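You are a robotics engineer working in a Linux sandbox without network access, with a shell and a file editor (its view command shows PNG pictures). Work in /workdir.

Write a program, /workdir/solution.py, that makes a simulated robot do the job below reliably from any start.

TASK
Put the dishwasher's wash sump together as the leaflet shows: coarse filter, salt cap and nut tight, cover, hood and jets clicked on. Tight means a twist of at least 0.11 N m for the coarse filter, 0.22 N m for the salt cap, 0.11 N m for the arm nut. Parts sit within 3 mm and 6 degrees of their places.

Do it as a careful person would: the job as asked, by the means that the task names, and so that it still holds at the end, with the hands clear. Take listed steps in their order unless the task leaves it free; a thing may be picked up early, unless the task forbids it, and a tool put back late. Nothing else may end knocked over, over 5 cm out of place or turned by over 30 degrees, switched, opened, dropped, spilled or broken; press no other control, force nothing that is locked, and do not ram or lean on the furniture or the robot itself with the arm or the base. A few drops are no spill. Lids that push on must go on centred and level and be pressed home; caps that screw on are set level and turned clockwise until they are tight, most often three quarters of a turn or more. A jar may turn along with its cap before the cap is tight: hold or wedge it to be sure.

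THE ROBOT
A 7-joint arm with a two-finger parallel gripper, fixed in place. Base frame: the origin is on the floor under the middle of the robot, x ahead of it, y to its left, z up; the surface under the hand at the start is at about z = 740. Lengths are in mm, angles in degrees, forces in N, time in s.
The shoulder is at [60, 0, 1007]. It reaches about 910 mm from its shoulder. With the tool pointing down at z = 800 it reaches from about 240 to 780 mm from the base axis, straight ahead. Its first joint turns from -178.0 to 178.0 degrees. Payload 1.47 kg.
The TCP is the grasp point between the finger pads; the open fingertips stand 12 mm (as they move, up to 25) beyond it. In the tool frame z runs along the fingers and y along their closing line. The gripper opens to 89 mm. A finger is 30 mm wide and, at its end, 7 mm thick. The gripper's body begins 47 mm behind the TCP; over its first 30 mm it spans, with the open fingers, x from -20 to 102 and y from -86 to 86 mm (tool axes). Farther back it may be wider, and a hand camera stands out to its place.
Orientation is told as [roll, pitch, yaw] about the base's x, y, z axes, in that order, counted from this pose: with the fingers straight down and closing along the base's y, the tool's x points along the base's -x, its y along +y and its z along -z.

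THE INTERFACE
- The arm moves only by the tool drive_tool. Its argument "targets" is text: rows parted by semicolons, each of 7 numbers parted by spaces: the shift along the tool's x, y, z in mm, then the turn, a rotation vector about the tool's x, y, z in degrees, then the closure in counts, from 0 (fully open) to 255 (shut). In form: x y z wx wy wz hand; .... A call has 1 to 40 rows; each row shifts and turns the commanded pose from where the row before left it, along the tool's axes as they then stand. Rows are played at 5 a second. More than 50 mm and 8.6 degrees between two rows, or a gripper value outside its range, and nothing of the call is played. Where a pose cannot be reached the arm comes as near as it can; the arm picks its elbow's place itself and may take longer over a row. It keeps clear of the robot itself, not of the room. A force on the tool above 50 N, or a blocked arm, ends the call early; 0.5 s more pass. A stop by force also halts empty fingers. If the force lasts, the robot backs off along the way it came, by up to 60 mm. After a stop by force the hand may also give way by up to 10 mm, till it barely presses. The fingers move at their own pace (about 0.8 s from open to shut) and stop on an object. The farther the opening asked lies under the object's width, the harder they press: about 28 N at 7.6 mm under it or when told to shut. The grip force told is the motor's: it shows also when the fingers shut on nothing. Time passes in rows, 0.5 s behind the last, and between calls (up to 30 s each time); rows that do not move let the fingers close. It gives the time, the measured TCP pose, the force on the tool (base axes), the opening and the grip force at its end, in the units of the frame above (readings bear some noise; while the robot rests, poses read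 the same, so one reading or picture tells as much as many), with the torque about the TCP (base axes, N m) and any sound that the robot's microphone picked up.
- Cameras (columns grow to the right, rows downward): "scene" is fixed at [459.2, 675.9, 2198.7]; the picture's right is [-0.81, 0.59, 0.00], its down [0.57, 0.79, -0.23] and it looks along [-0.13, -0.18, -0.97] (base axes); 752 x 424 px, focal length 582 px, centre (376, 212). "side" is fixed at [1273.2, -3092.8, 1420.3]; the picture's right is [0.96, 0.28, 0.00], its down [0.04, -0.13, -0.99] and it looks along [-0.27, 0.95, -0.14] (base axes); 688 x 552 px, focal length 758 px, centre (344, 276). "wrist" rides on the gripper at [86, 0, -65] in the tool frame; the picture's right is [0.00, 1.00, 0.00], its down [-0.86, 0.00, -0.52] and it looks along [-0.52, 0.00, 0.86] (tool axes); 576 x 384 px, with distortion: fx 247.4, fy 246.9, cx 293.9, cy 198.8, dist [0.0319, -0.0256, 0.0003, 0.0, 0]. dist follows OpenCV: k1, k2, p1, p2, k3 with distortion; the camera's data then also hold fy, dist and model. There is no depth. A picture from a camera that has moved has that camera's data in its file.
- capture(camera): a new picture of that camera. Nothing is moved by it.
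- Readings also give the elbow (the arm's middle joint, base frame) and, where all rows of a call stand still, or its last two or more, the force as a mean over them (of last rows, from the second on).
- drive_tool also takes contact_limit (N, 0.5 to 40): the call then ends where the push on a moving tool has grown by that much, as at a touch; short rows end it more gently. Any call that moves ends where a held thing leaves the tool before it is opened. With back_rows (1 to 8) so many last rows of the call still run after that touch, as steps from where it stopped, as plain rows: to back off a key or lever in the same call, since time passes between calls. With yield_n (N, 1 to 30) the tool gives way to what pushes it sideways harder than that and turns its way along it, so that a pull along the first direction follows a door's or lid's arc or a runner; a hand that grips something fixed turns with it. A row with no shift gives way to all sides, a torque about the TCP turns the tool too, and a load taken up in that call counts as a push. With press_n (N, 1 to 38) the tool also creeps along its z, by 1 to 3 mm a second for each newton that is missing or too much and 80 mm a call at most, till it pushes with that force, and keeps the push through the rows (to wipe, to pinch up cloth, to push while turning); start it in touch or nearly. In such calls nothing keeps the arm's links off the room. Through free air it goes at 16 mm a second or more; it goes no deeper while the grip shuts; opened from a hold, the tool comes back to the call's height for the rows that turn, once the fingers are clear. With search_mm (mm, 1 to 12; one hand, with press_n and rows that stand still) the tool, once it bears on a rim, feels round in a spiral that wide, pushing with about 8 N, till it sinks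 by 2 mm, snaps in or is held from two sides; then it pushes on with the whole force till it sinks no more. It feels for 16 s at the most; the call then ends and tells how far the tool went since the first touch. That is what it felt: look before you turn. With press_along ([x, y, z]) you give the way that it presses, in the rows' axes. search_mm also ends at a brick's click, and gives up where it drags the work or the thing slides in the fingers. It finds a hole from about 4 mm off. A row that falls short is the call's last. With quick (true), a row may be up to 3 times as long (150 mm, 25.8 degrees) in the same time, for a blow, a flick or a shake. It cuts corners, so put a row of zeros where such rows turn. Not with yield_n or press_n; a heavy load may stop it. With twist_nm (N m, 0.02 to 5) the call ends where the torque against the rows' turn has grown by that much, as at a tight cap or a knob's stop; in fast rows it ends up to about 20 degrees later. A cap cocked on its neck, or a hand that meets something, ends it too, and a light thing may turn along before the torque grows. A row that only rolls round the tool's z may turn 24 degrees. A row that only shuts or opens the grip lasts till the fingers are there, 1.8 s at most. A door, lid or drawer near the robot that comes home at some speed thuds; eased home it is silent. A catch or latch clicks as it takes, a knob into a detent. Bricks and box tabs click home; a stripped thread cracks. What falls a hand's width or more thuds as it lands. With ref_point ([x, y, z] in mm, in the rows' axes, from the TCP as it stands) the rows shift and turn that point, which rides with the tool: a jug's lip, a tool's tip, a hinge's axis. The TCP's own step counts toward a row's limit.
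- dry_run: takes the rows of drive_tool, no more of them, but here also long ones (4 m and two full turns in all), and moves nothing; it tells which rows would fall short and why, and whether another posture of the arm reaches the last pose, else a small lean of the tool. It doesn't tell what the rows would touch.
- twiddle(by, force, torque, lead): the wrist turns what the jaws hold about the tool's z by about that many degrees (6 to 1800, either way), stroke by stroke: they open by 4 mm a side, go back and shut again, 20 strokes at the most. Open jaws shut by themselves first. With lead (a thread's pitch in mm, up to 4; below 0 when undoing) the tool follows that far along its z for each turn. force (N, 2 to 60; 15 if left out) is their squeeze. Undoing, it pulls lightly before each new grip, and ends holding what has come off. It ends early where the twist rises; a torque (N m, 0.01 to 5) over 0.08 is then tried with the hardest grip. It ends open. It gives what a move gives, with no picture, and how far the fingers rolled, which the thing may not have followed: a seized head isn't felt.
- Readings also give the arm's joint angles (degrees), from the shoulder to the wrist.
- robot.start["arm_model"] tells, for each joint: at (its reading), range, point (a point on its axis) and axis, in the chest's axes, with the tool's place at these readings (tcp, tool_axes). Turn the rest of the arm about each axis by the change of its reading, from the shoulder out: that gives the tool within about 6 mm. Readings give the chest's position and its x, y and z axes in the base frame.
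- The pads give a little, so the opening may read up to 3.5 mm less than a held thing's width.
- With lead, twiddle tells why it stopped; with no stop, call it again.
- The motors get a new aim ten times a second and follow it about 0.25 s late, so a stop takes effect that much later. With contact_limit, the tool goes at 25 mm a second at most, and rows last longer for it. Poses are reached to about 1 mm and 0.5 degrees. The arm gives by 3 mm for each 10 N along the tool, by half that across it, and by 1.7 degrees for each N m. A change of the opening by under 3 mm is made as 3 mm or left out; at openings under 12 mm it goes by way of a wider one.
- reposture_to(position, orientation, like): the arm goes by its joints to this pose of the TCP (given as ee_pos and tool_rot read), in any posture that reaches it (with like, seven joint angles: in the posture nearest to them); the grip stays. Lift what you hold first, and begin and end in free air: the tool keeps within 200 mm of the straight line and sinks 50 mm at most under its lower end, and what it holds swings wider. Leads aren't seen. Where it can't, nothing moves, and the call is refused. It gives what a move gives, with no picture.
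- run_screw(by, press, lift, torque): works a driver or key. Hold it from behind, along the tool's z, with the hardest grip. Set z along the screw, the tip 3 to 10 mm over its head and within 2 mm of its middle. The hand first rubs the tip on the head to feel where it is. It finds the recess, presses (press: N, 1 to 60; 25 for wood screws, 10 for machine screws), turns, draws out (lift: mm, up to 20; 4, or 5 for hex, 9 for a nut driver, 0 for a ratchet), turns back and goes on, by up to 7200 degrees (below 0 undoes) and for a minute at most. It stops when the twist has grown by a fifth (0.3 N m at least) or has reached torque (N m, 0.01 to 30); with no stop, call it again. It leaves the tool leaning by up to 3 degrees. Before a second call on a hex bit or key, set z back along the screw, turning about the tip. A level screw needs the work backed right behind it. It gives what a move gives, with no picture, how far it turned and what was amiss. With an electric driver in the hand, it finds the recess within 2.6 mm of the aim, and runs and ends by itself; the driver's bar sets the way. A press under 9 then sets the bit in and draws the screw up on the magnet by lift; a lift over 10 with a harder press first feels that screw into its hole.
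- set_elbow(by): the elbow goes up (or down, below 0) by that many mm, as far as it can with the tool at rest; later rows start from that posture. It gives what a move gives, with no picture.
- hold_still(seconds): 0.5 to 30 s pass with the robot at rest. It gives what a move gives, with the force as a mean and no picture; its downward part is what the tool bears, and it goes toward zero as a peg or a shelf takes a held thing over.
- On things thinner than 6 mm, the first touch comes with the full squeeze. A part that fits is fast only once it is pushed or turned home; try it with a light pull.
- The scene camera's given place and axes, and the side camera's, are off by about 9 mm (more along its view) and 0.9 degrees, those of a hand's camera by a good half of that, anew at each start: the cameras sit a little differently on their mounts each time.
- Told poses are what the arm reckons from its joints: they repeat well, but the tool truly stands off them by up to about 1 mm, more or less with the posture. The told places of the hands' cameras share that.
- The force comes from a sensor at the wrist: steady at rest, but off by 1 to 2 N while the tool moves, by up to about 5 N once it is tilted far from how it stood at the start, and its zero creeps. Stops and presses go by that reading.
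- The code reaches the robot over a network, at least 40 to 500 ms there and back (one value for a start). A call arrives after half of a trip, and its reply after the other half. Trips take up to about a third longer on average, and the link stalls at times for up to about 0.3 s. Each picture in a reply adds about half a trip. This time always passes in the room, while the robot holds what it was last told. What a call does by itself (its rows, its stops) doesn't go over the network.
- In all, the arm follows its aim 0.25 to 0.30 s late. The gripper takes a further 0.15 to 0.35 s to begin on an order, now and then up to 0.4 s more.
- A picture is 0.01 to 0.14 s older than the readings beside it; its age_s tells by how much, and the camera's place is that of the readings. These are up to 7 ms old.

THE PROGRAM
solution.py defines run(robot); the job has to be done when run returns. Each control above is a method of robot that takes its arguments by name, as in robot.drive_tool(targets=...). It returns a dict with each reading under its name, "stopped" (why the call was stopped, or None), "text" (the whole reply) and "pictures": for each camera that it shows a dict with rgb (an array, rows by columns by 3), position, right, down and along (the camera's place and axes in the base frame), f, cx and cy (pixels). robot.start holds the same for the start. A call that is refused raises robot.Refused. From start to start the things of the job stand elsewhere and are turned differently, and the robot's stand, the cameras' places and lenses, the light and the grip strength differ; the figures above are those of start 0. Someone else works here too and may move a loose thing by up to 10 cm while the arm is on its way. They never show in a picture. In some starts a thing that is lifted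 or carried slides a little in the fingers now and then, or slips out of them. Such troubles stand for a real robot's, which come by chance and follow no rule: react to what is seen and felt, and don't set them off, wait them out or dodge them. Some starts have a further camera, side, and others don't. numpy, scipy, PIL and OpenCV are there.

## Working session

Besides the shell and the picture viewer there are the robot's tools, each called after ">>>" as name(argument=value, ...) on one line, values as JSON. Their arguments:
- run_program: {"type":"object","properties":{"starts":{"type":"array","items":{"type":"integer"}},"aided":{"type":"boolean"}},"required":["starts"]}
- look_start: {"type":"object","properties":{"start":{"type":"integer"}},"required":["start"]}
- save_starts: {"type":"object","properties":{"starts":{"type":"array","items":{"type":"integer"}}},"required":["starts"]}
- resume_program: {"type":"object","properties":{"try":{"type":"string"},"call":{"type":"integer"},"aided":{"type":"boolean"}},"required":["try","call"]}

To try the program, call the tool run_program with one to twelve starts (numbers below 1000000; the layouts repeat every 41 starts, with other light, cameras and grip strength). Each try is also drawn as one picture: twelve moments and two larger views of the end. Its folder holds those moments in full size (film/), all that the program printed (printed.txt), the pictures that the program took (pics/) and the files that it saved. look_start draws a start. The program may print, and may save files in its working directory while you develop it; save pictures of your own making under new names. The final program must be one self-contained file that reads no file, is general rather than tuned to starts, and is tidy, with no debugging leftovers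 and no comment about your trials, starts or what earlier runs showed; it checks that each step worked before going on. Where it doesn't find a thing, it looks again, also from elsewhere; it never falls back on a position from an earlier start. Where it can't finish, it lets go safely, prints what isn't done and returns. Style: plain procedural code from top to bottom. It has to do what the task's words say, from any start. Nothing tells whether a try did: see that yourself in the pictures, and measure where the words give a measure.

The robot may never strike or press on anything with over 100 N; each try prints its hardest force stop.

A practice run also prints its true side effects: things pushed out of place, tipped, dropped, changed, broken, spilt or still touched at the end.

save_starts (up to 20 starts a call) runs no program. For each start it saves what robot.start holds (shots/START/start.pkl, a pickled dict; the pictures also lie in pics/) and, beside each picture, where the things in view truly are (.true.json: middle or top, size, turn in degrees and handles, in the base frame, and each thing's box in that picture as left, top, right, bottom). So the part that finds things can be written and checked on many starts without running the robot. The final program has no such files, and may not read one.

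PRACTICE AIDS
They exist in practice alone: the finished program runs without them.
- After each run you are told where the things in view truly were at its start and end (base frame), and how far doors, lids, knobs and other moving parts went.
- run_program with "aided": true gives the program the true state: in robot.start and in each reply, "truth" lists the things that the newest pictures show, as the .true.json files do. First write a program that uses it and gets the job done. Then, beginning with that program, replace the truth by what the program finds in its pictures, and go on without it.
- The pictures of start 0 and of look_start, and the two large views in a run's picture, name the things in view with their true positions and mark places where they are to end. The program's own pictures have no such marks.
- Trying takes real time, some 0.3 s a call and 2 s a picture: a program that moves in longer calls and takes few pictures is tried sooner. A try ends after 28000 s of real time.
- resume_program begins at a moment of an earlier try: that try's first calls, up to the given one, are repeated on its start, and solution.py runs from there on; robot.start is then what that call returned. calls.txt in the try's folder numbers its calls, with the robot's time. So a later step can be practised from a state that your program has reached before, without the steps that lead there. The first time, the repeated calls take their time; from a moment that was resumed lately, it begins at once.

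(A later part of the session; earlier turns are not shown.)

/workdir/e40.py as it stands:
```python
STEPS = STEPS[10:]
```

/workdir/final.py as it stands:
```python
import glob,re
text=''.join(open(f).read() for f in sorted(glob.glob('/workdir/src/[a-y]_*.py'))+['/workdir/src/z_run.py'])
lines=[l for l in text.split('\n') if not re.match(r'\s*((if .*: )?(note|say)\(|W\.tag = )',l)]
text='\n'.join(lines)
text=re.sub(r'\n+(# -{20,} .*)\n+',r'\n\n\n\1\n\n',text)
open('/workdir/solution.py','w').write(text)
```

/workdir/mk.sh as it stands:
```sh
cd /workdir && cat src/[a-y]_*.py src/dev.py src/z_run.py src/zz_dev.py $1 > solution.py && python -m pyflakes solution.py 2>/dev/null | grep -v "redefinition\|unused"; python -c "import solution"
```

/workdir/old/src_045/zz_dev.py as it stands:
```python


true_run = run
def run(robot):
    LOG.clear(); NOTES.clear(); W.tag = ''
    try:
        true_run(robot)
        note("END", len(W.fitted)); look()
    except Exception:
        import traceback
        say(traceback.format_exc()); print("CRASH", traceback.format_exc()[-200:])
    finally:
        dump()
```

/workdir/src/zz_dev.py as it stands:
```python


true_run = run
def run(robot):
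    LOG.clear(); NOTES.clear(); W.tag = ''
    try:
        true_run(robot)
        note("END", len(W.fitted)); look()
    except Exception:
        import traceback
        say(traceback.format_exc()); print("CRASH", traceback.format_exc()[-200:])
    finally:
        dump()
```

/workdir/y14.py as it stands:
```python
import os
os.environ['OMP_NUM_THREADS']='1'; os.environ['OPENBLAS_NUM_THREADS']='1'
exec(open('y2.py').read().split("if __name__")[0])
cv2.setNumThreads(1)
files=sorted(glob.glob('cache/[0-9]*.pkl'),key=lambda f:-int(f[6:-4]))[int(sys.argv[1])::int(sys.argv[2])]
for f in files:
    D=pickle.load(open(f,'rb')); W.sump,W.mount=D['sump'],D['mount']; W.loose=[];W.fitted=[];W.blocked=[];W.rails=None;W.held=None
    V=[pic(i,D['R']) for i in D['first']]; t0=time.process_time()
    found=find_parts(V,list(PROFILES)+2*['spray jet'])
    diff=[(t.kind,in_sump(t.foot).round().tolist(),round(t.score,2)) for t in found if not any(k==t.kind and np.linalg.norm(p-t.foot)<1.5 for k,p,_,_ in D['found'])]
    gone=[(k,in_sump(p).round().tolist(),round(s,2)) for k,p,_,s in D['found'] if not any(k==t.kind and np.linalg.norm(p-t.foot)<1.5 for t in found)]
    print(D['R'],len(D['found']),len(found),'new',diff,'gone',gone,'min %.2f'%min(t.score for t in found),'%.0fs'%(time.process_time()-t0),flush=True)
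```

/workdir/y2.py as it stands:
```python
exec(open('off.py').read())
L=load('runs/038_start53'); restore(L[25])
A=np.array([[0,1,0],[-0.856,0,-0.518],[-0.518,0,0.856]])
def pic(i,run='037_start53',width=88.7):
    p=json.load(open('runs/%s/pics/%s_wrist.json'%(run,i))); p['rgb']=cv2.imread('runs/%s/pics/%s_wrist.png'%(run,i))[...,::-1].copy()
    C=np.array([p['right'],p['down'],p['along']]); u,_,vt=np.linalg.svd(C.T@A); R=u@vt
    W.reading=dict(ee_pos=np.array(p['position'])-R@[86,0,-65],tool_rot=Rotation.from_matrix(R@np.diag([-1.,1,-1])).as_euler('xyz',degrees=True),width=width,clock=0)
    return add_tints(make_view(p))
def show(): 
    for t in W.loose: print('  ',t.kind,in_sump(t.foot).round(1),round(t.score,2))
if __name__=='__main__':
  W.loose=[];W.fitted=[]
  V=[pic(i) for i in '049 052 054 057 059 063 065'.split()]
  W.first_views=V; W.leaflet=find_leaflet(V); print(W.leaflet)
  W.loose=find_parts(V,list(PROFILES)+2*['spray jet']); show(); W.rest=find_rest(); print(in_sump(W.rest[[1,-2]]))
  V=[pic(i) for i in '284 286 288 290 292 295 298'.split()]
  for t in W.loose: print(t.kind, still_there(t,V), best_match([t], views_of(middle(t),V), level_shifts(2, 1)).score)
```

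```bash
cd /workdir; cat src/g_plan.py; cat src/e_shapes.py
```

```text
# ---------------------------------------------------------------- keeping clear of things

def column(boss, radius, top, bore):
    """Points on the side of an upright cylinder round a boss, and on its top as far in as the bore."""
    count = max(8, int(radius))
    rings = [circle(radius, z, count)[0] for z in np.arange(top, 0, -10.0)]
    rings += [circle(r, top, count)[0] for r in np.arange(radius - 8, bore, -8.0)]
    return np.concatenate(rings) + on_sump(*BOSSES[boss][:2])


def block(u0, u1, v0, v1, top, spacing):
    """Points on a block that stands on the table, square to the sump."""
    u, v, z = np.meshgrid(*(np.linspace(a, b, int((b - a) / spacing) + 2) for a, b in ((u0, u1), (v0, v1), (0, top))))
    skin = (u == u0) | (u == u1) | (v == v0) | (v == v1) | (z == top)
    return on_sump(u[skin], v[skin], z[skin])


def points_of(thing):
    """Points on the outside of a part."""
    radius, height = size_of(thing.kind)
    corners = [corner for corner in PROFILES[thing.kind] if corner[0] > 0]
    corners += [((r + r2) / 2, (z + z2) / 2) for (r, z), (r2, z2) in zip(corners, corners[1:])
                if max(abs(r2 - r), z2 - z) > 12]
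    points = [circle(r, z, max(12, int(r)))[0] for r, z in corners] + [circle(radius / 2, height, 6)[0]]
    if thing.kind == "impeller":
        points.append(circle(16, 14, 16)[0])
    if thing.kind == "spray arm":
        points += [[[x, side * (20.5 - 0.064 * abs(x)), z] for x in np.linspace(-145, 145, 37)
                    for side in (-1, 1) for z in (0, 16)], [[x, 0, 24] for x in PEGS]]
    return thing.foot + np.concatenate(points) @ thing.axes.T


def room_points():
    """The sump, the leaflet, the rails, the walls and the neighbouring kit."""
    points = [column(*sizes) for sizes in COLUMNS] + [block(*sizes) for sizes in BLOCKS]
    u, v, turn = W.leaflet
    along, up, back = np.meshgrid(np.linspace(-212, 212, 36), np.linspace(0, 265, 24), [0, 0.5, 1])
    keep = (back == 0) | (abs(along) == 212)
    depth = 0.51 * up + back * (193 - 0.728 * up)
    points.append(on_sump(u, v) + depth[keep, None] * direction(W.sump[3] + turn)
                  + along[keep, None] * direction(W.sump[3] + turn + 90) + up[keep, None] * UP)
    if W.rails:
        points.append(rail_points(W.rails, (-11, 0, 11)))
    return np.concatenate(points)


def obstacles(but=None):
    return np.concatenate([room_points()] + [points_of(thing) for thing in W.loose + W.fitted if thing is not but])


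def hand_boxes(opening):
    """The hand as boxes in the tool's frame, on the +y side: lowest and highest corners."""
    y, tip = opening / 2, tip_length(opening)
    return np.array([[[-15.5, y, tip - 41], [15.5, y + 7.5, tip]],
                     [[-9, y, tip - 41], [9, y + 14, tip - 9]],
                     [[-17, y, tip - 60], [17, y + 24, tip - 41]],
                     [[-20, 0, -77], [20, y + 42, tip - 55]],
                     [[-20, 0, -110], [102, 52, -47]],
                     [[-48, 0, -260], [48, 62, -77]],
                     [[-70, 0, -320], [70, 70, -200]]])


def clearance(points, position, axes, openings):
    """The least distance between the hand, at any of these openings, and the points."""
    local = (points - position) @ axes
    local[:, 1] = abs(local[:, 1])
    local = local[(local[:, 0] > -90) & (local[:, 0] < 125) & (local[:, 1] < 110) & (local[:, 2] < 50)]
    boxes = np.concatenate([hand_boxes(opening) for opening in openings])
    outside = np.maximum(boxes[:, None, 0] - local, local - boxes[:, None, 1])
    return (np.linalg.norm(np.maximum(outside, 0), axis=2) + np.minimum(outside.max(2), 0)).min(initial=20.0)


def carried(position=None, axes=None):
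    """The held part as it stands with the tool in that pose (or in its present one)."""
    position, axes = measured_pose() if position is None else (position, axes)
    return make_thing(W.held.kind, position + axes @ W.held.foot, axes @ W.held.axes)


def hand_depth(axes, opening):
    """How far the hand reaches under the TCP."""
    tip = tip_length(opening)
    corners = np.array([[-15.5, 0, tip], [15.5, 0, tip], [102, 0, -47], [-20, 0, tip - 55], [-48, 0, -77]])
    return -(corners @ axes[2]).min()


def part_depth(held, axes):
    """How far a held part reaches under the TCP."""
    return -(points_of(held) @ axes[2]).min()


def depth_under_tcp(axes):
    return max(hand_depth(axes, W.reading["width"]), part_depth(W.held, axes) if W.held else 0)


def room_on_way(poses, points, opening):
    """The least clearance of the hand and of what it holds along these poses, up to 10 mm."""
    points = points[points[:, 2] > min(position[2] - depth_under_tcp(axes) for position, axes in poses[::4]) - 15]
    room = min(clearance(points, *pose, [opening]) for pose in poses)
    if W.held:
        swept = np.concatenate([position + points_of(W.held) @ axes.T for position, axes in poses])
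        room = min(room, cKDTree(points).query(swept, distance_upper_bound=20)[0].min())
    return min(room, 10) - 8 * (not all(in_reach(*pose, spare=0) for pose in poses[::2]))


def lifted(position, heading, lean, level):
    """The pose straight over this one at that height, or as near under it as the arm gets."""
    for height in np.arange(level, position[2], -10.0):
        if height < position[2] + 60 or in_reach(np.array([*position[:2], height]), tool_axes(heading, lean), 3):
            return np.array([*position[:2], height]), heading, lean
    return position, heading, lean


def stops_between(start, end, level, detour):
    """The corners of a way at that height or over it; a detour turns the hand in the middle of the arm's reach."""
    start, end = lifted(*start, level), lifted(*end, level)
    if not detour:
        return [start, end]
    angle = bearing((start[0] + end[0]) / 2)
    place = SHOULDER + 400 * direction(angle) + (max(start[0][2], end[0][2], level) - SHOULDER[2]) * UP
    turning = [(place, heading + angle - bearing(position), lean) for position, heading, lean in (start, end)]
    return [start, *turning, end]


def plan_way(position, heading, lean, opening):
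    """The corners of the lowest way to a pose that clears everything, or None."""
    start, points = (W.position, *heading_and_lean(W.axes)), obstacles()
    floor = W.sump[2] + CARRY_HEIGHT + max(depth_under_tcp(W.axes), depth_under_tcp(tool_axes(heading, lean)))
    room, best = min(1, room_on_way([(W.position, W.axes)], points, opening) - 1), None
    for detour in (False, True):
        for level in floor + np.arange(0, 200, 15.0):
            stops = stops_between(start, (position, heading, lean), level, detour)
            poses = [pose for here, there in zip(stops, stops[1:]) for pose in path_from(*here, *there, 12)]
            found = room_on_way(poses, points, opening)
            if found > room + 0.5:
                room, best = found, stops
            if room > 9:
                break
        if room > 6:
            break
    if room < 8 or detour: note("NARROW WAY", room, detour, best is None)
    return best


def travel(position, heading, lean, opening=None):
    """Go up, across and down to a pose."""
    end = (np.array(position, float), heading, lean)
    stops = plan_way(*end, opening or W.reading["width"])
    if stops is None:
        raise NoWay("there is no clear way for the hand")
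    if stops[0][0][2] > W.position[2] + 1:
        go(path_from(W.position, *stops[0][1:], *stops[0], 25))
    if opening is not None:
        W.closure = counts(opening)
    for here, there in zip(stops, stops[1:]):
        poses = path_from(*here, *there, 40)
        leg = int(np.ceil(len(poses) / (1 + abs(bearing(here[0]) - bearing(there[0])) // 35)))
        for first in range(0, len(poses), leg):
            go(poses[first:first + leg])
            raise_elbow()
    if W.position[2] > end[0][2] + 1:
        go(path_from(*stops[-1], *end, 25))


def go(poses):
    """Drive through free air, where any stop is a mishap, unless it only tells of a part that was let go."""
    goal = poses[-1][0], *heading_and_lean(poses[-1][1])
    for _ in range(4):
        stopped = drive(poses)
        if stopped and "left the tool" not in stopped:
            raise Mishap("the arm was stopped: " + stopped)
        if not stopped and np.linalg.norm(measured_pose()[0] - goal[0]) < 6:
            return
        note("SHORT", (measured_pose()[0] - goal[0]).round(1), W.reading["joint angles"])
        W.position, W.axes = measured_pose()
        poses = path_from(W.position, *heading_and_lean(W.axes), *goal, 15)
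    raise Mishap("the arm fell short of its pose")


def pose_margin(points, position, axes, openings):
    """The room round the hand on its way down to a pose; below zero where it cannot get there."""
    if not all(in_reach(position + rise * UP, axes) for rise in (0, 70)):
        return -99.0
    return min(clearance(points, position + rise * UP, axes, openings) for rise in (0, 30, 60))


def withdraw():
    """Rise over the work and take up a well-bent posture, with the camera looking down."""
    heading = bearing(W.sump)
    position = SHOULDER + 430 * direction(heading) + 20 * UP
    try:
        travel(position, heading, LOOK_LEAN)
    finally:
        if W.position[2] > W.sump[2] + 180:
            reposture(position, tool_axes(heading, LOOK_LEAN))

# ---------------------------------------------------------------- matching shapes to pictures

def turned(angle, axis=UP):
    return cv2.Rodrigues(np.radians(angle) * np.asarray(axis, float))[0]


def make_thing(kind, foot, axes=np.eye(3)):
    return SimpleNamespace(kind=kind, foot=np.array(foot, float), axes=axes)


def size_of(kind):
    """A part's largest radius and its height."""
    return np.max(PROFILES[kind], axis=0)


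def middle(thing):
    return thing.foot + size_of(thing.kind)[1] / 2 * thing.axes[:, 2]


def tilt_of(thing):
    return np.degrees(np.arccos(np.clip(thing.axes[2, 2], -1, 1)))


def azimuth(vector):
    return np.degrees(np.arctan2(vector[1], vector[0]))


def swung(thing, turn):
    """The thing as it would be after that turn about its middle."""
    return make_thing(thing.kind, middle(thing) + turn @ (thing.foot - middle(thing)), turn @ thing.axes)


def pointed(thing, way):
    """The thing as it would be after the least turn that points its axis that way."""
    return swung(thing, Rotation.align_vectors([way], [thing.axes[:, 2]])[0].as_matrix())


def flipped(thing):
    return swung(thing, turned(180, thing.axes[:, 0]))


def circle(radius, height, count, x=0.0):
    """Points on a level circle, and their tangents."""
    angles = np.linspace(0, 2 * np.pi, count, endpoint=False)
    outward = np.column_stack([np.cos(angles), np.sin(angles), 0 * angles])
    return radius * outward + [x, 0, height], np.cross(UP, outward)


@lru_cache(maxsize=None)
def section(kind):
    """The inside of a part's half section, as a picture with 4 pixels to the mm."""
    inside = np.zeros((260, 260), np.uint8)
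    cv2.fillPoly(inside, [np.round((np.array(PROFILES[kind]) + [0, 2]) * 64).astype(np.int32)], 1, shift=4)
    inside[:, :2] = inside[:, 2:3]
    return cv2.erode(inside, np.ones((3, 3), np.uint8))


def shows(kind, points, sight):
    """Which points of a part its own body does not hide from an eye in that direction."""
    ray = points[:, None] + sight * np.arange(0.7, 2 * max(size_of(kind)), 1.0)[:, None]
    rows, columns = (ray[..., 2] + 2) * 4 + 0.5, np.hypot(ray[..., 0], ray[..., 1]) * 4 + 0.5
    return ~section(kind)[np.clip(rows.astype(int), 0, 259), np.clip(columns.astype(int), 0, 259)].any(1)


@lru_cache(maxsize=None)
def round_outline(kind, slope, distance):
    """What an eye toward +x sees of a round part: edge points, their tangents and surface points."""
    eye = size_of(kind)[1] / 2 * UP + distance * np.array([np.cos(np.radians(slope)), 0, np.sin(np.radians(slope))])
    corners, edges, skin = np.array(PROFILES[kind], float), [], []
    for (r, z), (dr, dz) in zip(corners, np.roll(corners, -1, axis=0) - corners):
        if r > 0:
            edges.append(circle(r, z, int(np.clip(2 * r, 12, 48))))
        cosine = (dz * r + dr * (eye[2] - z)) / (dz * eye[0] + 1e-9)
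        if dz > 3 and r > 0 and abs(cosine) < 1:
            for side in (-1, 1):
                outward = np.array([cosine, side * np.sqrt(1 - cosine ** 2), 0])
                steps = np.linspace(0, 1, int(dz / 3) + 2)[1:-1, None]
                edges.append(((r + steps * dr) * outward + (z + steps * dz) * UP,
                              np.tile((dr * outward + dz * UP) / np.hypot(dr, dz), (len(steps), 1))))
        if r + dr / 2 > 2 and dz >= -0.5:
            skin.append(circle(r + dr / 2, z + dz / 2, 16)[0])
    points, tangents = (np.concatenate(pieces) for pieces in zip(*edges))
    skin = np.concatenate(skin)
    seen = shows(kind, points, unit(eye - points)[:, None])
    return points[seen], tangents[seen], skin[shows(kind, skin, unit(eye - skin)[:, None])]


@lru_cache(maxsize=None)
def blade_outline():
    """Edge points and tangents of the spray arm's blades, nozzles and pegs."""
    x = np.r_[-136:-25:4.0, 28:137:4.0]
    edges = [(np.column_stack([x, side * (20.3 - 0.0636 * abs(x)), 0 * x + 16]),
              np.column_stack([1 + 0 * x, -side * 0.0636 * np.sign(x), 0 * x])) for side in (-1, 1)]
    edges += [circle(1.8, 16, 8, x) for x in NOZZLES] + [circle(4.3, 24, 14, x) for x in PEGS]
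    return tuple(np.concatenate(pieces) for pieces in zip(*edges))


def rail_points(rails, lines):
    """Points on top of the rails that the rings come on, in lines at these distances from their middle."""
    along, across = np.meshgrid(np.arange(-108, 109, 4), lines)
    return rails.foot + np.column_stack([along.ravel(), across.ravel()]) @ rails.axes.T[:2] + RAIL_HEIGHT * UP


def outline(thing, view):
    """The thing's edge points, their tangents and its surface points that face the view."""
    if thing.kind == "rails":
        return rail_points(thing, (-11.2, -5.2, 5.2, 11.2)), thing.axes[:, 0], None
    eye = (camera(view)[1] - middle(thing)) @ thing.axes
    slope = np.degrees(np.arctan2(eye[2], np.hypot(*eye[:2])))
    distance = 1.2 ** round(np.log(np.linalg.norm(eye)) / np.log(1.2))
    shape = round_outline(thing.kind, min(2 * round(slope / 2), 89), distance)
    facing = thing.axes @ turned(np.degrees(np.arctan2(eye[1], eye[0])))
    points, tangents, skin = (part @ facing.T for part in shape)
    if thing.kind == "spray arm":
        on_top = points @ thing.axes[:, 2] > 9
        points, tangents = (np.concatenate([hub[on_top], blade @ thing.axes.T])
                            for hub, blade in zip((points, tangents), blade_outline()))
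    if hasattr(thing, "shown"):
        keep = thing.shown(points @ thing.axes)
        points, tangents = points[keep], tangents[keep]
    return thing.foot + points, tangents, thing.foot + skin


def shifted_pixels(view, points, shifts):
    pixels = project(view, points)
    slopes = np.stack([project(view, points + step) - pixels for step in np.eye(3)])
    return pixels + (shifts @ slopes.reshape(3, -1)).reshape(len(shifts), -1, 2)


def edge_score(thing, views, shifts=np.zeros((1, 3))):
    """How well the pictures' edges follow the thing's outline (1 at best), for each shift of it."""
    total = seen = count = 0
    for view in views:
        points, tangents, _ = outline(thing, view)
        along = project(view, points + 0.1 * tangents) - project(view, points)
        angle = 2 * np.arctan2(along[:, 1], along[:, 0])
        values = sample(view.edges, shifted_pixels(view, points, shifts))
        total = total + values[..., 0] @ np.cos(angle) + values[..., 1] @ np.sin(angle)
        seen, count = seen + values[..., 2].sum(1), max(count, len(points))
    return total / np.maximum(seen + 0.1 * count, 0.5 * count)


def level_shifts(span, step):
    u, v = np.meshgrid(*2 * [np.arange(-span, span + 0.01, step)])
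    return on_sump(u.ravel(), v.ravel()) - W.sump[:3]


def refine(thing, views, shifts, turns=(), spans=(2.5, 1.5, 1.5)):
    """Fit the thing's pose to the pictures' edges, along and about the given directions only."""
    twists = np.array([[*shift, 0, 0, 0] for shift in shifts] + [[0, 0, 0, *np.radians(turn)] for turn in turns])
    for span in spans:
        centre, rows, errors = middle(thing), [], []
        for view in views:
            points, tangents, _ = outline(thing, view)
            found, normals, strength = find_edges(view, points, tangents, UP, 0, span)
            pixels, good = project(view, points), strength > 0.15
            moved = points + twists[:, None, :3] + np.cross(twists[:, None, 3:], points - centre)
            rows.append(((project(view, moved) - pixels) * normals).sum(2).T[good])
            errors.append(((found - pixels) * normals).sum(1)[good])
        rows, errors, step = np.concatenate(rows), np.concatenate(errors), np.zeros(len(twists))
        for _ in range(6):
            weighted = rows.T / (1 + ((errors - rows @ step) / (0.3 * span)) ** 2)
            step = np.linalg.solve(weighted @ rows + 0.3 * np.eye(len(twists)), weighted @ errors)
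        shift, turn = np.split(step @ twists, 2)
        turn = cv2.Rodrigues(turn)[0]
        thing.foot, thing.axes = centre + shift + turn @ (thing.foot - centre), turn @ thing.axes
    thing.score = edge_score(thing, views)[0]
    return thing
```

```bash
cd /workdir; cat src/d_sump.py; sleep 420; cat d0.log d1.log | grep -v "new \[\] gone \[\]"; cat d0.log d1.log | wc -l
```

```text
# ---------------------------------------------------------------- the sump

def on_sump(u, v, z=0.0, sump=None):
    """A point of the sump's frame in the base frame; sump is x, y, table height and turn."""
    sump = W.sump if sump is None else sump
    u, v, z = (np.asarray(a, float)[..., None] for a in (u, v, z))
    return sump[:3] + u * direction(sump[3]) + v * direction(sump[3] + 90) + z * UP


def in_sump(point):
    offset = np.asarray(point, float) - W.sump[:3]
    return np.stack([offset @ direction(W.sump[3]), offset @ direction(W.sump[3] + 90), offset[..., 2]], -1)


def circle_response(view, grid, radius, cell):
    """How well a circle that is darker inside fits at each point of a level grid."""
    pixels = project(view, grid)
    grey = cv2.GaussianBlur(sample(view.tone.mean(2), pixels), (0, 0), 0.6)
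    gx, gy = cv2.Scharr(grey, -1, 1, 0) / 32, cv2.Scharr(grey, -1, 0, 1) / 32
    weight = (sample(view.clear, pixels) > 0.5) / (np.hypot(gx, gy) + 0.25)
    size = int(radius / cell) + 3
    y, x = np.mgrid[-size:size + 1, -size:size + 1]
    distance = np.hypot(x, y) + 1e-6
    ring = np.exp(-0.5 * ((distance - radius / cell) / 0.6) ** 2)
    ring /= ring.sum()
    return (cv2.filter2D(gx * weight, -1, ring * x / distance) + cv2.filter2D(gy * weight, -1, ring * y / distance))


def detect_sump(view):
    """The best place for the pattern of the sump's four rims in one picture, and its score."""
    cell = 2.0
    grid = np.stack(np.meshgrid(np.arange(-100, 900, cell), np.arange(-500, 900, cell), [0.0]), -1)[:, :, 0]
    rims = [BOSSES[name] for name in ("bowl", "pump", "valve", "salt")]
    maps = [circle_response(view, grid + (TABLE_Z + z) * UP, r, cell).astype(np.float32) for _, _, z, r in rims]
    maps = [cv2.dilate(m, np.ones((2, 2), np.uint8)) for m in maps]
    best = (-1.0, None)
    for turn in np.arange(-180.0, 180.0, 2.0):
        total = 0
        for (u, v, _, _), response in zip(rims, maps):
            dx, dy, _ = (u * direction(turn) + v * direction(turn + 90)) / cell
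            total = total + cv2.warpAffine(response, np.array([[1, 0, -dx], [0, 1, -dy]]), response.shape[::-1])
        peak = np.unravel_index(total.argmax(), total.shape)
        if total[peak] / 4 > best[0]:
            best = (total[peak] / 4, np.array([*grid[peak][:2], TABLE_Z, turn]))
    return best


def rim_points(names, sump):
    """Points round the named rims, with their tangents, outward directions and edge signs."""
    angles = np.arange(0, 360, 7.5)
    outward = np.tile([direction(angle) for angle in angles], (len(names), 1))
    u, v, z, radius = np.repeat([BOSSES[name] for name in names], len(angles), axis=0).T
    signs = np.repeat([name != "tower" for name in names], len(angles)).astype(int)
    return on_sump(u, v, z, sump) + radius[:, None] * outward, np.cross(UP, outward), outward, signs


def calibrate(views, spans):
    """Fit the camera's mount and the sump's pose to the rims; returns the share of edges that agree."""
    names = list(BOSSES)
    for span in spans:
        points, tangents, outward, signs = rim_points(names, W.sump)
        edges = [find_edges(view, points, tangents, outward, signs, span) for view in views]

        def errors(x):
            model = rim_points(names, x[6:])[0]
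            parts = [((project(view, model, x[:6]) - pixels) * normals).sum(1)[strength > 0]
                     for view, (pixels, normals, strength) in zip(views, edges)]
            return np.concatenate(parts + [x[:3] / 1.5, x[3:6] / 15, np.full(3000, x[8] - TABLE_Z)])

        fit = least_squares(errors, np.r_[W.mount, W.sump], loss="cauchy", f_scale=max(0.4, span / 6), max_nfev=15)
        W.mount, W.sump = fit.x[:6], fit.x[6:]
    return (abs(fit.fun[:-3006]) < 0.6).sum() / (len(views) * len(points))


def align_views(views):
    """A first mount and sump pose that explain where each picture puts the sump; False if they disagree."""
    rims = np.array(list(BOSSES.values())).T[:3]
    seen = [(view, project(view, on_sump(*rims, sump))) for view, (score, sump) in zip(views, map(detect_sump, views))
            if score > 0.3 and np.linalg.norm(sump[:2] - W.sump[:2]) < 40 and abs(wrap(sump[3] - W.sump[3])) < 12]
    if len(seen) < 4:
        return False

    def errors(x):
        parts = [(project(view, on_sump(*rims, x[6:]), x[:6]) - pixels).ravel() for view, pixels in seen]
        return np.concatenate(parts + [x[:3] / 0.3, x[3:6] / 2, [(x[8] - TABLE_Z) * 3]])

    fit = least_squares(errors, np.r_[W.mount, W.sump], loss="soft_l1")
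    W.mount, W.sump = fit.x[:6], fit.x[6:]
    return True


def find_sump():
    """Look over the table until the sump shows, then walk round it; returns the views of that walk."""
    first = bearing(W.position)
    reposture(SHOULDER + 400 * direction(first) + 70 * UP, tool_axes(first, LOOK_LEAN))
    best = (-1.0, None)
    for distance, angle in ((450, 25), (450, -10), (450, 55), (350, 10), (550, 40), (400, -45), (400, 85), (500, 0)):
        move(SHOULDER + distance * direction(angle) + 50 * UP, angle, LOOK_LEAN)
        raise_elbow()
        best = max(best, detect_sump(look()), key=lambda found: found[0])
        note("sump score", best)
        if best[0] > 0.45 or (angle >= 40 and best[0] > 0.35):
            W.sump, best, views = best[1], (-1.0, None), []
            for swing, lean, distance in ((0, 0, 260), (-70, 25, 220), (-140, 0, 250), (-40, -10, 260),
                                          (70, 25, 220), (130, 0, 250)):
                heading = bearing(W.sump) + swing
                move(pose_to_see(on_sump(0, -10, 45), distance, heading, lean), heading, lean)
                raise_elbow()
                views.append(look())
            if align_views(views) and calibrate(views, (4, 3, 2, 1.5)) > 0.4:
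                return views
            W.mount = np.zeros(6)
    raise Mishap("the sump was not found")


def measure_sump(views):
    """Look at the sump from close by, to learn its pose and how the camera truly sits on the hand."""
    for u, v, z, heading in ((-15, 70, 90, 130), (10, 85, 90, 70), (50, -17, 150, 0), (-55, -40, 85, 0),
                             (45, -105, 90, -60), (-50, -70, 85, -125)):
        travel(on_sump(u, v, z), W.sump[3] + heading, 0)
        views.append(look())
    for view in views:
        mask_fingers(view)
    agreement = calibrate(views, (3, 2, 1.5, 1.5))
    note("sump", W.sump.round(2), "mount", W.mount.round(2), "agreement", agreement)
    if agreement < 0.3:
        raise Mishap("the sump's rims could not be measured")


def find_rim(boss, view):
    """The middle of a boss's rim, where this picture shows it."""
    points, tangents, outward, signs = rim_points([boss], W.sump)
    shift = np.zeros(3)
    for span in (3, 2, 1.5):
        found, normals, strength = find_edges(view, points + shift, tangents, outward, signs, span)

        def errors(x):
            return np.r_[((project(view, points + [*x, 0]) - found) * normals).sum(1)[strength > 0], x / 2]

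        shift[:2] = least_squares(errors, shift[:2], loss="cauchy", f_scale=0.5).x
    return on_sump(*BOSSES[boss][:3]) + shift
045_start115 15 16 new [('spray jet', [-93.0, 133.0, 0.0], 0.39)] gone [] min 0.38 36s
045_start113 10 12 new [('salt cap', [-176.0, -56.0, 0.0], 0.27), ('salt seal', [41.0, -298.0, 0.0], 0.25)] gone [] min 0.22 27s
38
```

```bash
cd /workdir; sleep 280; cat d0.log d1.log | grep -v "new \[\] gone \[\]"; cat d0.log d1.log | wc -l; pgrep -f y14.py; sh mk.sh e40.py
```

```text
045_start115 15 16 new [('spray jet', [-93.0, 133.0, 0.0], 0.39)] gone [] min 0.38 36s
045_start113 10 12 new [('salt cap', [-176.0, -56.0, 0.0], 0.27), ('salt seal', [41.0, -298.0, 0.0], 0.25)] gone [] min 0.22 27s
57
```

>>> run_program(starts=[115,116,117,31])

```text
start 115: the program ran to its end; ended at 443 s after 268 calls; force stops 0; side effects: none; picture: runs/046_start115/film.png
truly, at the start (base frame, mm): fine filter middle [579.0, 99.0, 763.0], turned -22.0 degrees; filter plate middle [305.0, 220.0, 749.0], turned 32.0 degrees; pump impeller middle [440.0, 142.0, 757.0], turned 33.0 degrees; pump seal middle [563.0, -286.0, 751.0], turned -90.0 degrees; check valve middle [648.0, -378.0, 756.0], turned -46.0 degrees; salt seal middle [478.0, -287.0, 751.0], turned -90.0 degrees; bearing ring middle [403.0, -287.0, 751.0], turned -90.0 degrees; spray arm middle [306.0, -24.0, 752.0], turned -91.0 degrees; coarse filter middle [564.0, 3.0, 764.0], turned 73.0 degrees; pump cover middle [486.0, 227.0, 753.0], turned -11.0 degrees; valve hood middle [602.0, -76.0, 754.0], turned 26.0 degrees; salt cap middle [572.0, -187.0, 750.0], turned -67.0 degrees; arm nut middle [287.0, -310.0, 749.0], turned 68.0 degrees; spray jet middle [360.0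, 93.0, 748.0], turned -26.0 degrees; spray jet middle [346.0, -354.0, 748.0], turned 68.0 degrees; spray jet middle [583.0, -359.0, 748.0], turned 54.0 degrees
truly, at the end (base frame, mm): fine filter middle [579.0, 99.0, 763.0], turned -22.0 degrees; filter plate middle [305.0, 220.0, 749.0], turned 32.0 degrees; pump impeller middle [440.0, 142.0, 757.0], turned 33.0 degrees; pump seal middle [563.0, -286.0, 751.0], turned -90.0 degrees; check valve middle [648.0, -378.0, 756.0], turned -46.0 degrees; salt seal middle [478.0, -287.0, 751.0], turned -90.0 degrees; spray arm middle [487.0, -57.0, 840.0], turned -90.0 degrees; coarse filter middle [564.0, 3.0, 764.0], turned 73.0 degrees; pump cover middle [486.0, 227.0, 753.0], turned -11.0 degrees; valve hood middle [602.0, -76.0, 754.0], turned 26.0 degrees; salt cap middle [572.0, -187.0, 750.0], turned -67.0 degrees; arm nut middle [487.0, -57.0, 856.0], turned 159.0 degrees; spray jet middle [486.0, 71.0, 852.0], turned -42.0 degrees; spray jet middle [487.0, 15.0, 852.0], turned -80.0 degrees; spray jet middle [488.0, -185.0, 852.0], turned 50.0 degrees; sump leaflet middle [742.0, -93.0, 873.0], turned -88.0 degrees
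The arm nut is tight: 0.20 N m after 2152 degrees.
The sump is put together.

start 116: the program ran to its end; ended at 518 s after 275 calls; force stops 0; side effects: none; picture: runs/046_start116/film.png
truly, at the start (base frame, mm): fine filter middle [238.0, 501.0, 763.0], turned 104.0 degrees; filter plate middle [134.0, 404.0, 749.0], turned 178.0 degrees; pump impeller middle [422.0, 461.0, 757.0], turned -111.0 degrees; pump seal middle [691.0, 240.0, 751.0], turned -47.0 degrees; check valve middle [454.0, 100.0, 756.0], turned 30.0 degrees; salt seal middle [629.0, 181.0, 751.0], turned -47.0 degrees; bearing ring middle [575.0, 130.0, 751.0], turned -47.0 degrees; spray arm middle [295.0, 185.0, 752.0], turned -21.0 degrees; coarse filter middle [349.0, 512.0, 764.0], turned -42.0 degrees; pump cover middle [280.0, 624.0, 753.0], turned -45.0 degrees; valve hood middle [702.0, 167.0, 754.0], turned -134.0 degrees; salt cap middle [556.0, 220.0, 750.0], turned 152.0 degrees; arm nut middle [511.0, 63.0, 749.0], turned 6.0 degrees; spray jet middle [472.0, 156.0, 748.0], turned 131.0 degrees; spray jet middle [538.0, 332.0, 748.0], turned 76.0 degrees
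truly, at the end (base frame, mm): fine filter middle [238.0, 501.0, 763.0], turned 104.0 degrees; filter plate middle [134.0, 404.0, 749.0], turned 178.0 degrees; pump impeller middle [422.0, 461.0, 757.0], turned -111.0 degrees; pump seal middle [691.0, 240.0, 751.0], turned -47.0 degrees; check valve middle [454.0, 100.0, 756.0], turned 30.0 degrees; salt seal middle [629.0, 181.0, 751.0], turned -47.0 degrees; spray arm middle [420.0, 339.0, 840.0], turned -43.0 degrees; coarse filter middle [349.0, 512.0, 764.0], turned -42.0 degrees; pump cover middle [280.0, 624.0, 753.0], turned -45.0 degrees; valve hood middle [702.0, 167.0, 754.0], turned -134.0 degrees; salt cap middle [556.0, 220.0, 750.0], turned 152.0 degrees; arm nut middle [420.0, 339.0, 856.0], turned -97.0 degrees; spray jet middle [514.0, 252.0, 852.0], turned 128.0 degrees; spray jet middle [326.0, 426.0, 852.0], turned -25.0 degrees; spray jet middle [367.0, 388.0, 852.0], turned -12.0 degrees; sump leaflet middle [591.0, 528.0, 873.0], turned -38.0 degrees
The arm nut is tight: 0.19 N m after 2161 degrees.
The sump is put together.

start 117: the program ran to its end; ended at 484 s after 270 calls; force stops 0; side effects: none; picture: runs/046_start117/film.png
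truly, at the start (base frame, mm): fine filter middle [227.0, 640.0, 763.0], turned -8.0 degrees; filter plate middle [45.0, 525.0, 749.0], turned -118.0 degrees; pump seal middle [568.0, 363.0, 751.0], turned -45.0 degrees; check valve middle [344.0, 179.0, 756.0], turned -52.0 degrees; salt seal middle [508.0, 303.0, 751.0], turned -45.0 degrees; bearing ring middle [455.0, 250.0, 751.0], turned -45.0 degrees; spray arm middle [217.0, 349.0, 752.0], turned -53.0 degrees; coarse filter middle [480.0, 473.0, 764.0], turned -44.0 degrees; pump cover middle [143.0, 733.0, 753.0], turned 166.0 degrees; valve hood middle [526.0, 227.0, 754.0], turned 138.0 degrees; salt cap middle [693.0, 550.0, 750.0], turned -163.0 degrees; arm nut middle [613.0, 315.0, 749.0], turned 153.0 degrees; spray jet middle [519.0, 415.0, 748.0], turned 103.0 degrees; spray jet middle [392.0, 333.0, 748.0], turned -149.0 degrees; spray jet middle [430.0, 533.0, 748.0], turned -151.0 degrees; prong tip middle [471.0, 92.0, 749.0], turned -45.0 degrees
truly, at the end (base frame, mm): fine filter middle [227.0, 640.0, 763.0], turned -8.0 degrees; filter plate middle [45.0, 525.0, 749.0], turned -118.0 degrees; pump impeller middle [77.0, 688.0, 757.0], turned -110.0 degrees; pump seal middle [568.0, 363.0, 751.0], turned -45.0 degrees; check valve middle [344.0, 179.0, 756.0], turned -52.0 degrees; salt seal middle [508.0, 303.0, 751.0], turned -45.0 degrees; spray arm middle [350.0, 481.0, 840.0], turned -45.0 degrees; coarse filter middle [480.0, 473.0, 764.0], turned -44.0 degrees; pump cover middle [143.0, 733.0, 753.0], turned 166.0 degrees; valve hood middle [526.0, 227.0, 754.0], turned 138.0 degrees; salt cap middle [693.0, 550.0, 750.0], turned -163.0 degrees; arm nut middle [349.0, 481.0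, 856.0], turned -141.0 degrees; spray jet middle [259.0, 571.0, 852.0], turned 64.0 degrees; spray jet middle [440.0, 390.0, 852.0], turned -159.0 degrees; spray jet middle [299.0, 532.0, 852.0], turned 28.0 degrees; ring rest middle [511.0, 306.0, 744.0], turned -45.0 degrees
The arm nut is tight: 0.20 N m after 2159 degrees.
The sump is put together.

start 31: the program ran to its end; ended at 501 s after 257 calls; force stops 0; side effects: none; picture: runs/046_start31/film.png
truly, at the start (base frame, mm): fine filter middle [107.0, 707.0, 763.0], turned 144.0 degrees; filter plate middle [-21.0, 565.0, 749.0], turned 33.0 degrees; pump impeller middle [152.0, 759.0, 757.0], turned -140.0 degrees; pump seal middle [409.0, 290.0, 751.0], turned -35.0 degrees; salt seal middle [360.0, 220.0, 751.0], turned -35.0 degrees; spray arm middle [132.0, 377.0, 752.0], turned -45.0 degrees; coarse filter middle [228.0, 643.0, 764.0], turned 136.0 degrees; pump cover middle [99.0, 600.0, 753.0], turned -36.0 degrees; valve hood middle [298.0, 300.0, 754.0], turned 120.0 degrees; salt cap middle [324.0, 542.0, 750.0], turned 131.0 degrees; arm nut middle [391.0, 457.0, 749.0], turned 58.0 degrees; spray jet middle [535.0, 333.0, 748.0], turned 124.0 degrees; spray jet middle [91.0, 351.0, 748.0], turned 36.0 degrees; spray jet middle [141.0, 287.0, 748.0], turned 140.0 degrees
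truly, at the end (base frame, mm): fine filter middle [107.0, 707.0, 763.0], turned 144.0 degrees; filter plate middle [-21.0, 565.0, 749.0], turned 33.0 degrees; pump impeller middle [152.0, 759.0, 757.0], turned -140.0 degrees; pump seal middle [409.0, 290.0, 751.0], turned -35.0 degrees; check valve middle [371.0, 139.0, 756.0], turned 170.0 degrees; salt seal middle [360.0, 220.0, 751.0], turned -35.0 degrees; spray arm middle [279.0, 481.0, 840.0], turned -44.0 degrees; coarse filter middle [228.0, 643.0, 764.0], turned 136.0 degrees; pump cover middle [99.0, 600.0, 753.0], turned -36.0 degrees; valve hood middle [298.0, 300.0, 754.0], turned 120.0 degrees; salt cap middle [324.0, 542.0, 750.0], turned 131.0 degrees; arm nut middle [279.0, 481.0, 856.0], turned -165.0 degrees; spray jet middle [371.0, 392.0, 852.0], turned 125.0 degrees; spray jet middle [187.0, 570.0, 852.0], turned 28.0 degrees; spray jet middle [227.0, 531.0, 852.0], turned -58.0 degrees; ring rest middle [363.0, 224.0, 744.0], turned -35.0 degrees
The arm nut is tight: 0.19 N m after 2157 degrees.
The sump is put together.
```

```bash
cd /workdir; for s in 115 116 117 31; do echo "== $s"; grep -a "arm yaw\|inserted\|SEARCH\|squared\|LOST\|JET\|STOP\|inspect\|set aside" runs/046_start$s/notes.txt | cut -c1-170; done
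```

```text
== 115
[151] inserted to 83.7 of 84 [-0.2  0.3  0.5]
[180] inserted to 88.0 of 88 [-0.4  0.4  0.1]
[182] arm yaw 91.1 0.41 4.6 
[211] inserted to 114.5 of 113.9 [0.1 0.3 0.3]
|260 F3,-1 T0.02 |520 F3,0 T0.02 |780 F4,0 T0.02 |1040 F1,0 T0.02 |1300 F0,-0 T0.02 |1560 F1,0 T0.02 |1820 F4,-0 T0.03 |2080 F2,-0 T0.02 [300] STOP stopped in row 11: the
[330] arm yaw 90.2 0.36 2.9 
[338] inserted to 101.9 of 105 [-0.5  0.4 -0.1]
4.5:14 [352] squared 0.4 90.2 [-0.4  0.1  4.4]
[377] arm yaw 89.5 0.32 2.0 
[383] inserted to 102.7 of 105 [-0.5  1.   0.8]
9.0:13 [393] squared -1.3 90.2 [-0.2  1.7  3.2]
[412] arm yaw 90.0 0.29 1.9 
[420] inserted to 101.9 of 105 [-0.6  0.5  0. ]
3.9:14 [434] squared -0.3 89.8 [-0.6  0.8  4.2]
== 116
[153] inserted to 104.7 of 84 [ 0.3 -0.6  0.5]
[162] STOP stopped in row 3: it sank and bears again, or is held from two sides;  28.8 [419.0, 337.8, 846.8] [0.5, 0.2, 0.7]
[162] SEARCH stopped in row 3: it sank and bears again, or is held from two sides; the commanded pose is now the measured one [419.0, 337.8, 846.8] [0.5 0.2 0.7]
[163] inserted to 83.5 of 84 [ 0.2 -0.3  0.6]
[196] inserted to 88.0 of 88 [ 0.1 -0.7  0.5]
[199] arm yaw 90.2 0.36 2.8 
[234] inserted to 114.2 of 113.9 [ 0.1 -0.1  0.4]
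|260 F0,1 T0.05 |520 F1,2 T0.01 |780 F1,1 T0.02 |1040 F4,1 T0.03 |1300 F0,1 T0.03 |1560 F0,3 T0.03 |1820 F0,1 T0.01 |2080 F3,0 T0.03 [336] STOP stopped in row 11: the tor
[377] arm yaw 90.5 0.33 3.0 
[386] inserted to 101.5 of 105 [ 0.  -0.8  0.4]
4.1:14 [402] squared 0.8 90.4 [ 0.8 -1.2  4.9]
[428] arm yaw 90.7 0.26 2.0 
[437] inserted to 107.5 of 105 [-0.2 -0.1  1.4]
[440] STOP stopped in row 3: it sank and bears again, or is held from two sides;  15.5 [368.3, 390.2, 870.7] [-0.5, -0.4, 3.4]
[440] SEARCH stopped in row 3: it sank and bears again, or is held from two sides; the commanded pose is now the measured one [368.3, 390.2, 870.7] [-0.5 -0.4  3.4]
[441] inserted to 101.8 of 105 [-0.4 -0.3  3.5]
9.0:14 [452] squared -0.8 89.9 [-0.2 -0.1  4.4]
[483] arm yaw 89.0 0.27 2.0 
[490] inserted to 102.7 of 105 [ 0.1 -0.7  0.3]
3.6:14 [508] squared -1.2 89.8 [-0.4  0.5  3.7]
== 117
[149] inserted to 83.7 of 84 [ 0.  -0.4  1. ]
[179] inserted to 102.3 of 88 [ 0.1  3.3 -1.3]
[193] STOP stopped in row 3: it sank and bears again, or is held from two sides;  43.2 [347.4, 480.5, 856.1] [-0.1, 0.5, 0.6]
[193] SEARCH stopped in row 3: it sank and bears again, or is held from two sides; the commanded pose is now the measured one [347.4, 480.5, 856.1] [-0.1  0.5  0.6]
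[194] inserted to 87.5 of 88 [ 0.  -0.4  0.8]
[197] arm yaw 90.9 0.35 4.0 
[226] inserted to 114.3 of 113.9 [-0.2 -0.4  0.4]
|260 F3,1 T0.02 |520 F3,0 T0.02 |780 F3,-1 T0.01 |1040 F2,0 T0.02 |1300 F3,1 T0.00 |1560 F2,-0 T0.01 |1820 F2,1 T0.00 |2080 F3,1 T0.02 [325] STOP stopped in row 11: the t
[359] arm yaw 90.5 0.26 3.0 
[368] inserted to 102.2 of 105 [-0.1 -0.2  0.1]
4.4:14 [384] squared 0.4 90.1 [-0.4  0.   4.5]
[409] arm yaw 90.7 0.24 2.0 
[416] inserted to 103.3 of 105 [-0.3 -0.4  0.1]
9.0:12 [427] squared 0.5 90.3 [ 0.  -0.3  2.8]
[449] arm yaw 91.2 0.26 2.0 
[458] inserted to 102.7 of 105 [-0.3 -0.2  0.4]
3.6:15 [475] squared 1.3 90.1 [-0.9 -0.1  3.9]
== 31
[155] inserted to 84.0 of 84 [ 0.1 -0.2  0.3]
[190] inserted to 88.1 of 88 [ 0.3 -0.3  0.1]
[193] arm yaw 91.3 0.42 3.8 
[225] inserted to 114.5 of 113.9 [ 0.1 -0.1  0.1]
|260 F2,-0 T0.00 |520 F0,0 T0.03 |780 F0,-0 T0.02 |1040 F1,0 T0.00 |1300 F0,-0 T0.02 |1560 F0,0 T0.01 |1820 F0,0 T0.01 |2080 F3,-0 T0.01 [328] STOP stopped in row 11: the
[365] arm yaw 90.3 0.22 2.9 
[374] inserted to 101.7 of 105 [ 0.5 -0.4  0.2]
4.2:14 [391] squared 0.6 90.1 [ 2.  -1.6  4.2]
[417] arm yaw 90.0 0.26 2.0 
[428] inserted to 102.8 of 105 [ 0.1 -0.4  1. ]
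9.1:15 [442] squared -0.4 90.2 [-0.5  0.3  2.6]
[462] arm yaw 89.4 0.27 2.0 
[472] inserted to 102.0 of 105 [ 0.1 -0.4  0.3]
4.9:14 [490] squared -0.8 89.6 [-0.5  0.4  4.3]
```

```bash
cd /workdir; python final.py; python lint.py; cp solution.py old/final_047.py; rm -rf old/src_047; cp -r src old/src_047; wc solution.py
```

```text
unused globals ['run']
long []
 2025 12323 95030 solution.py
```

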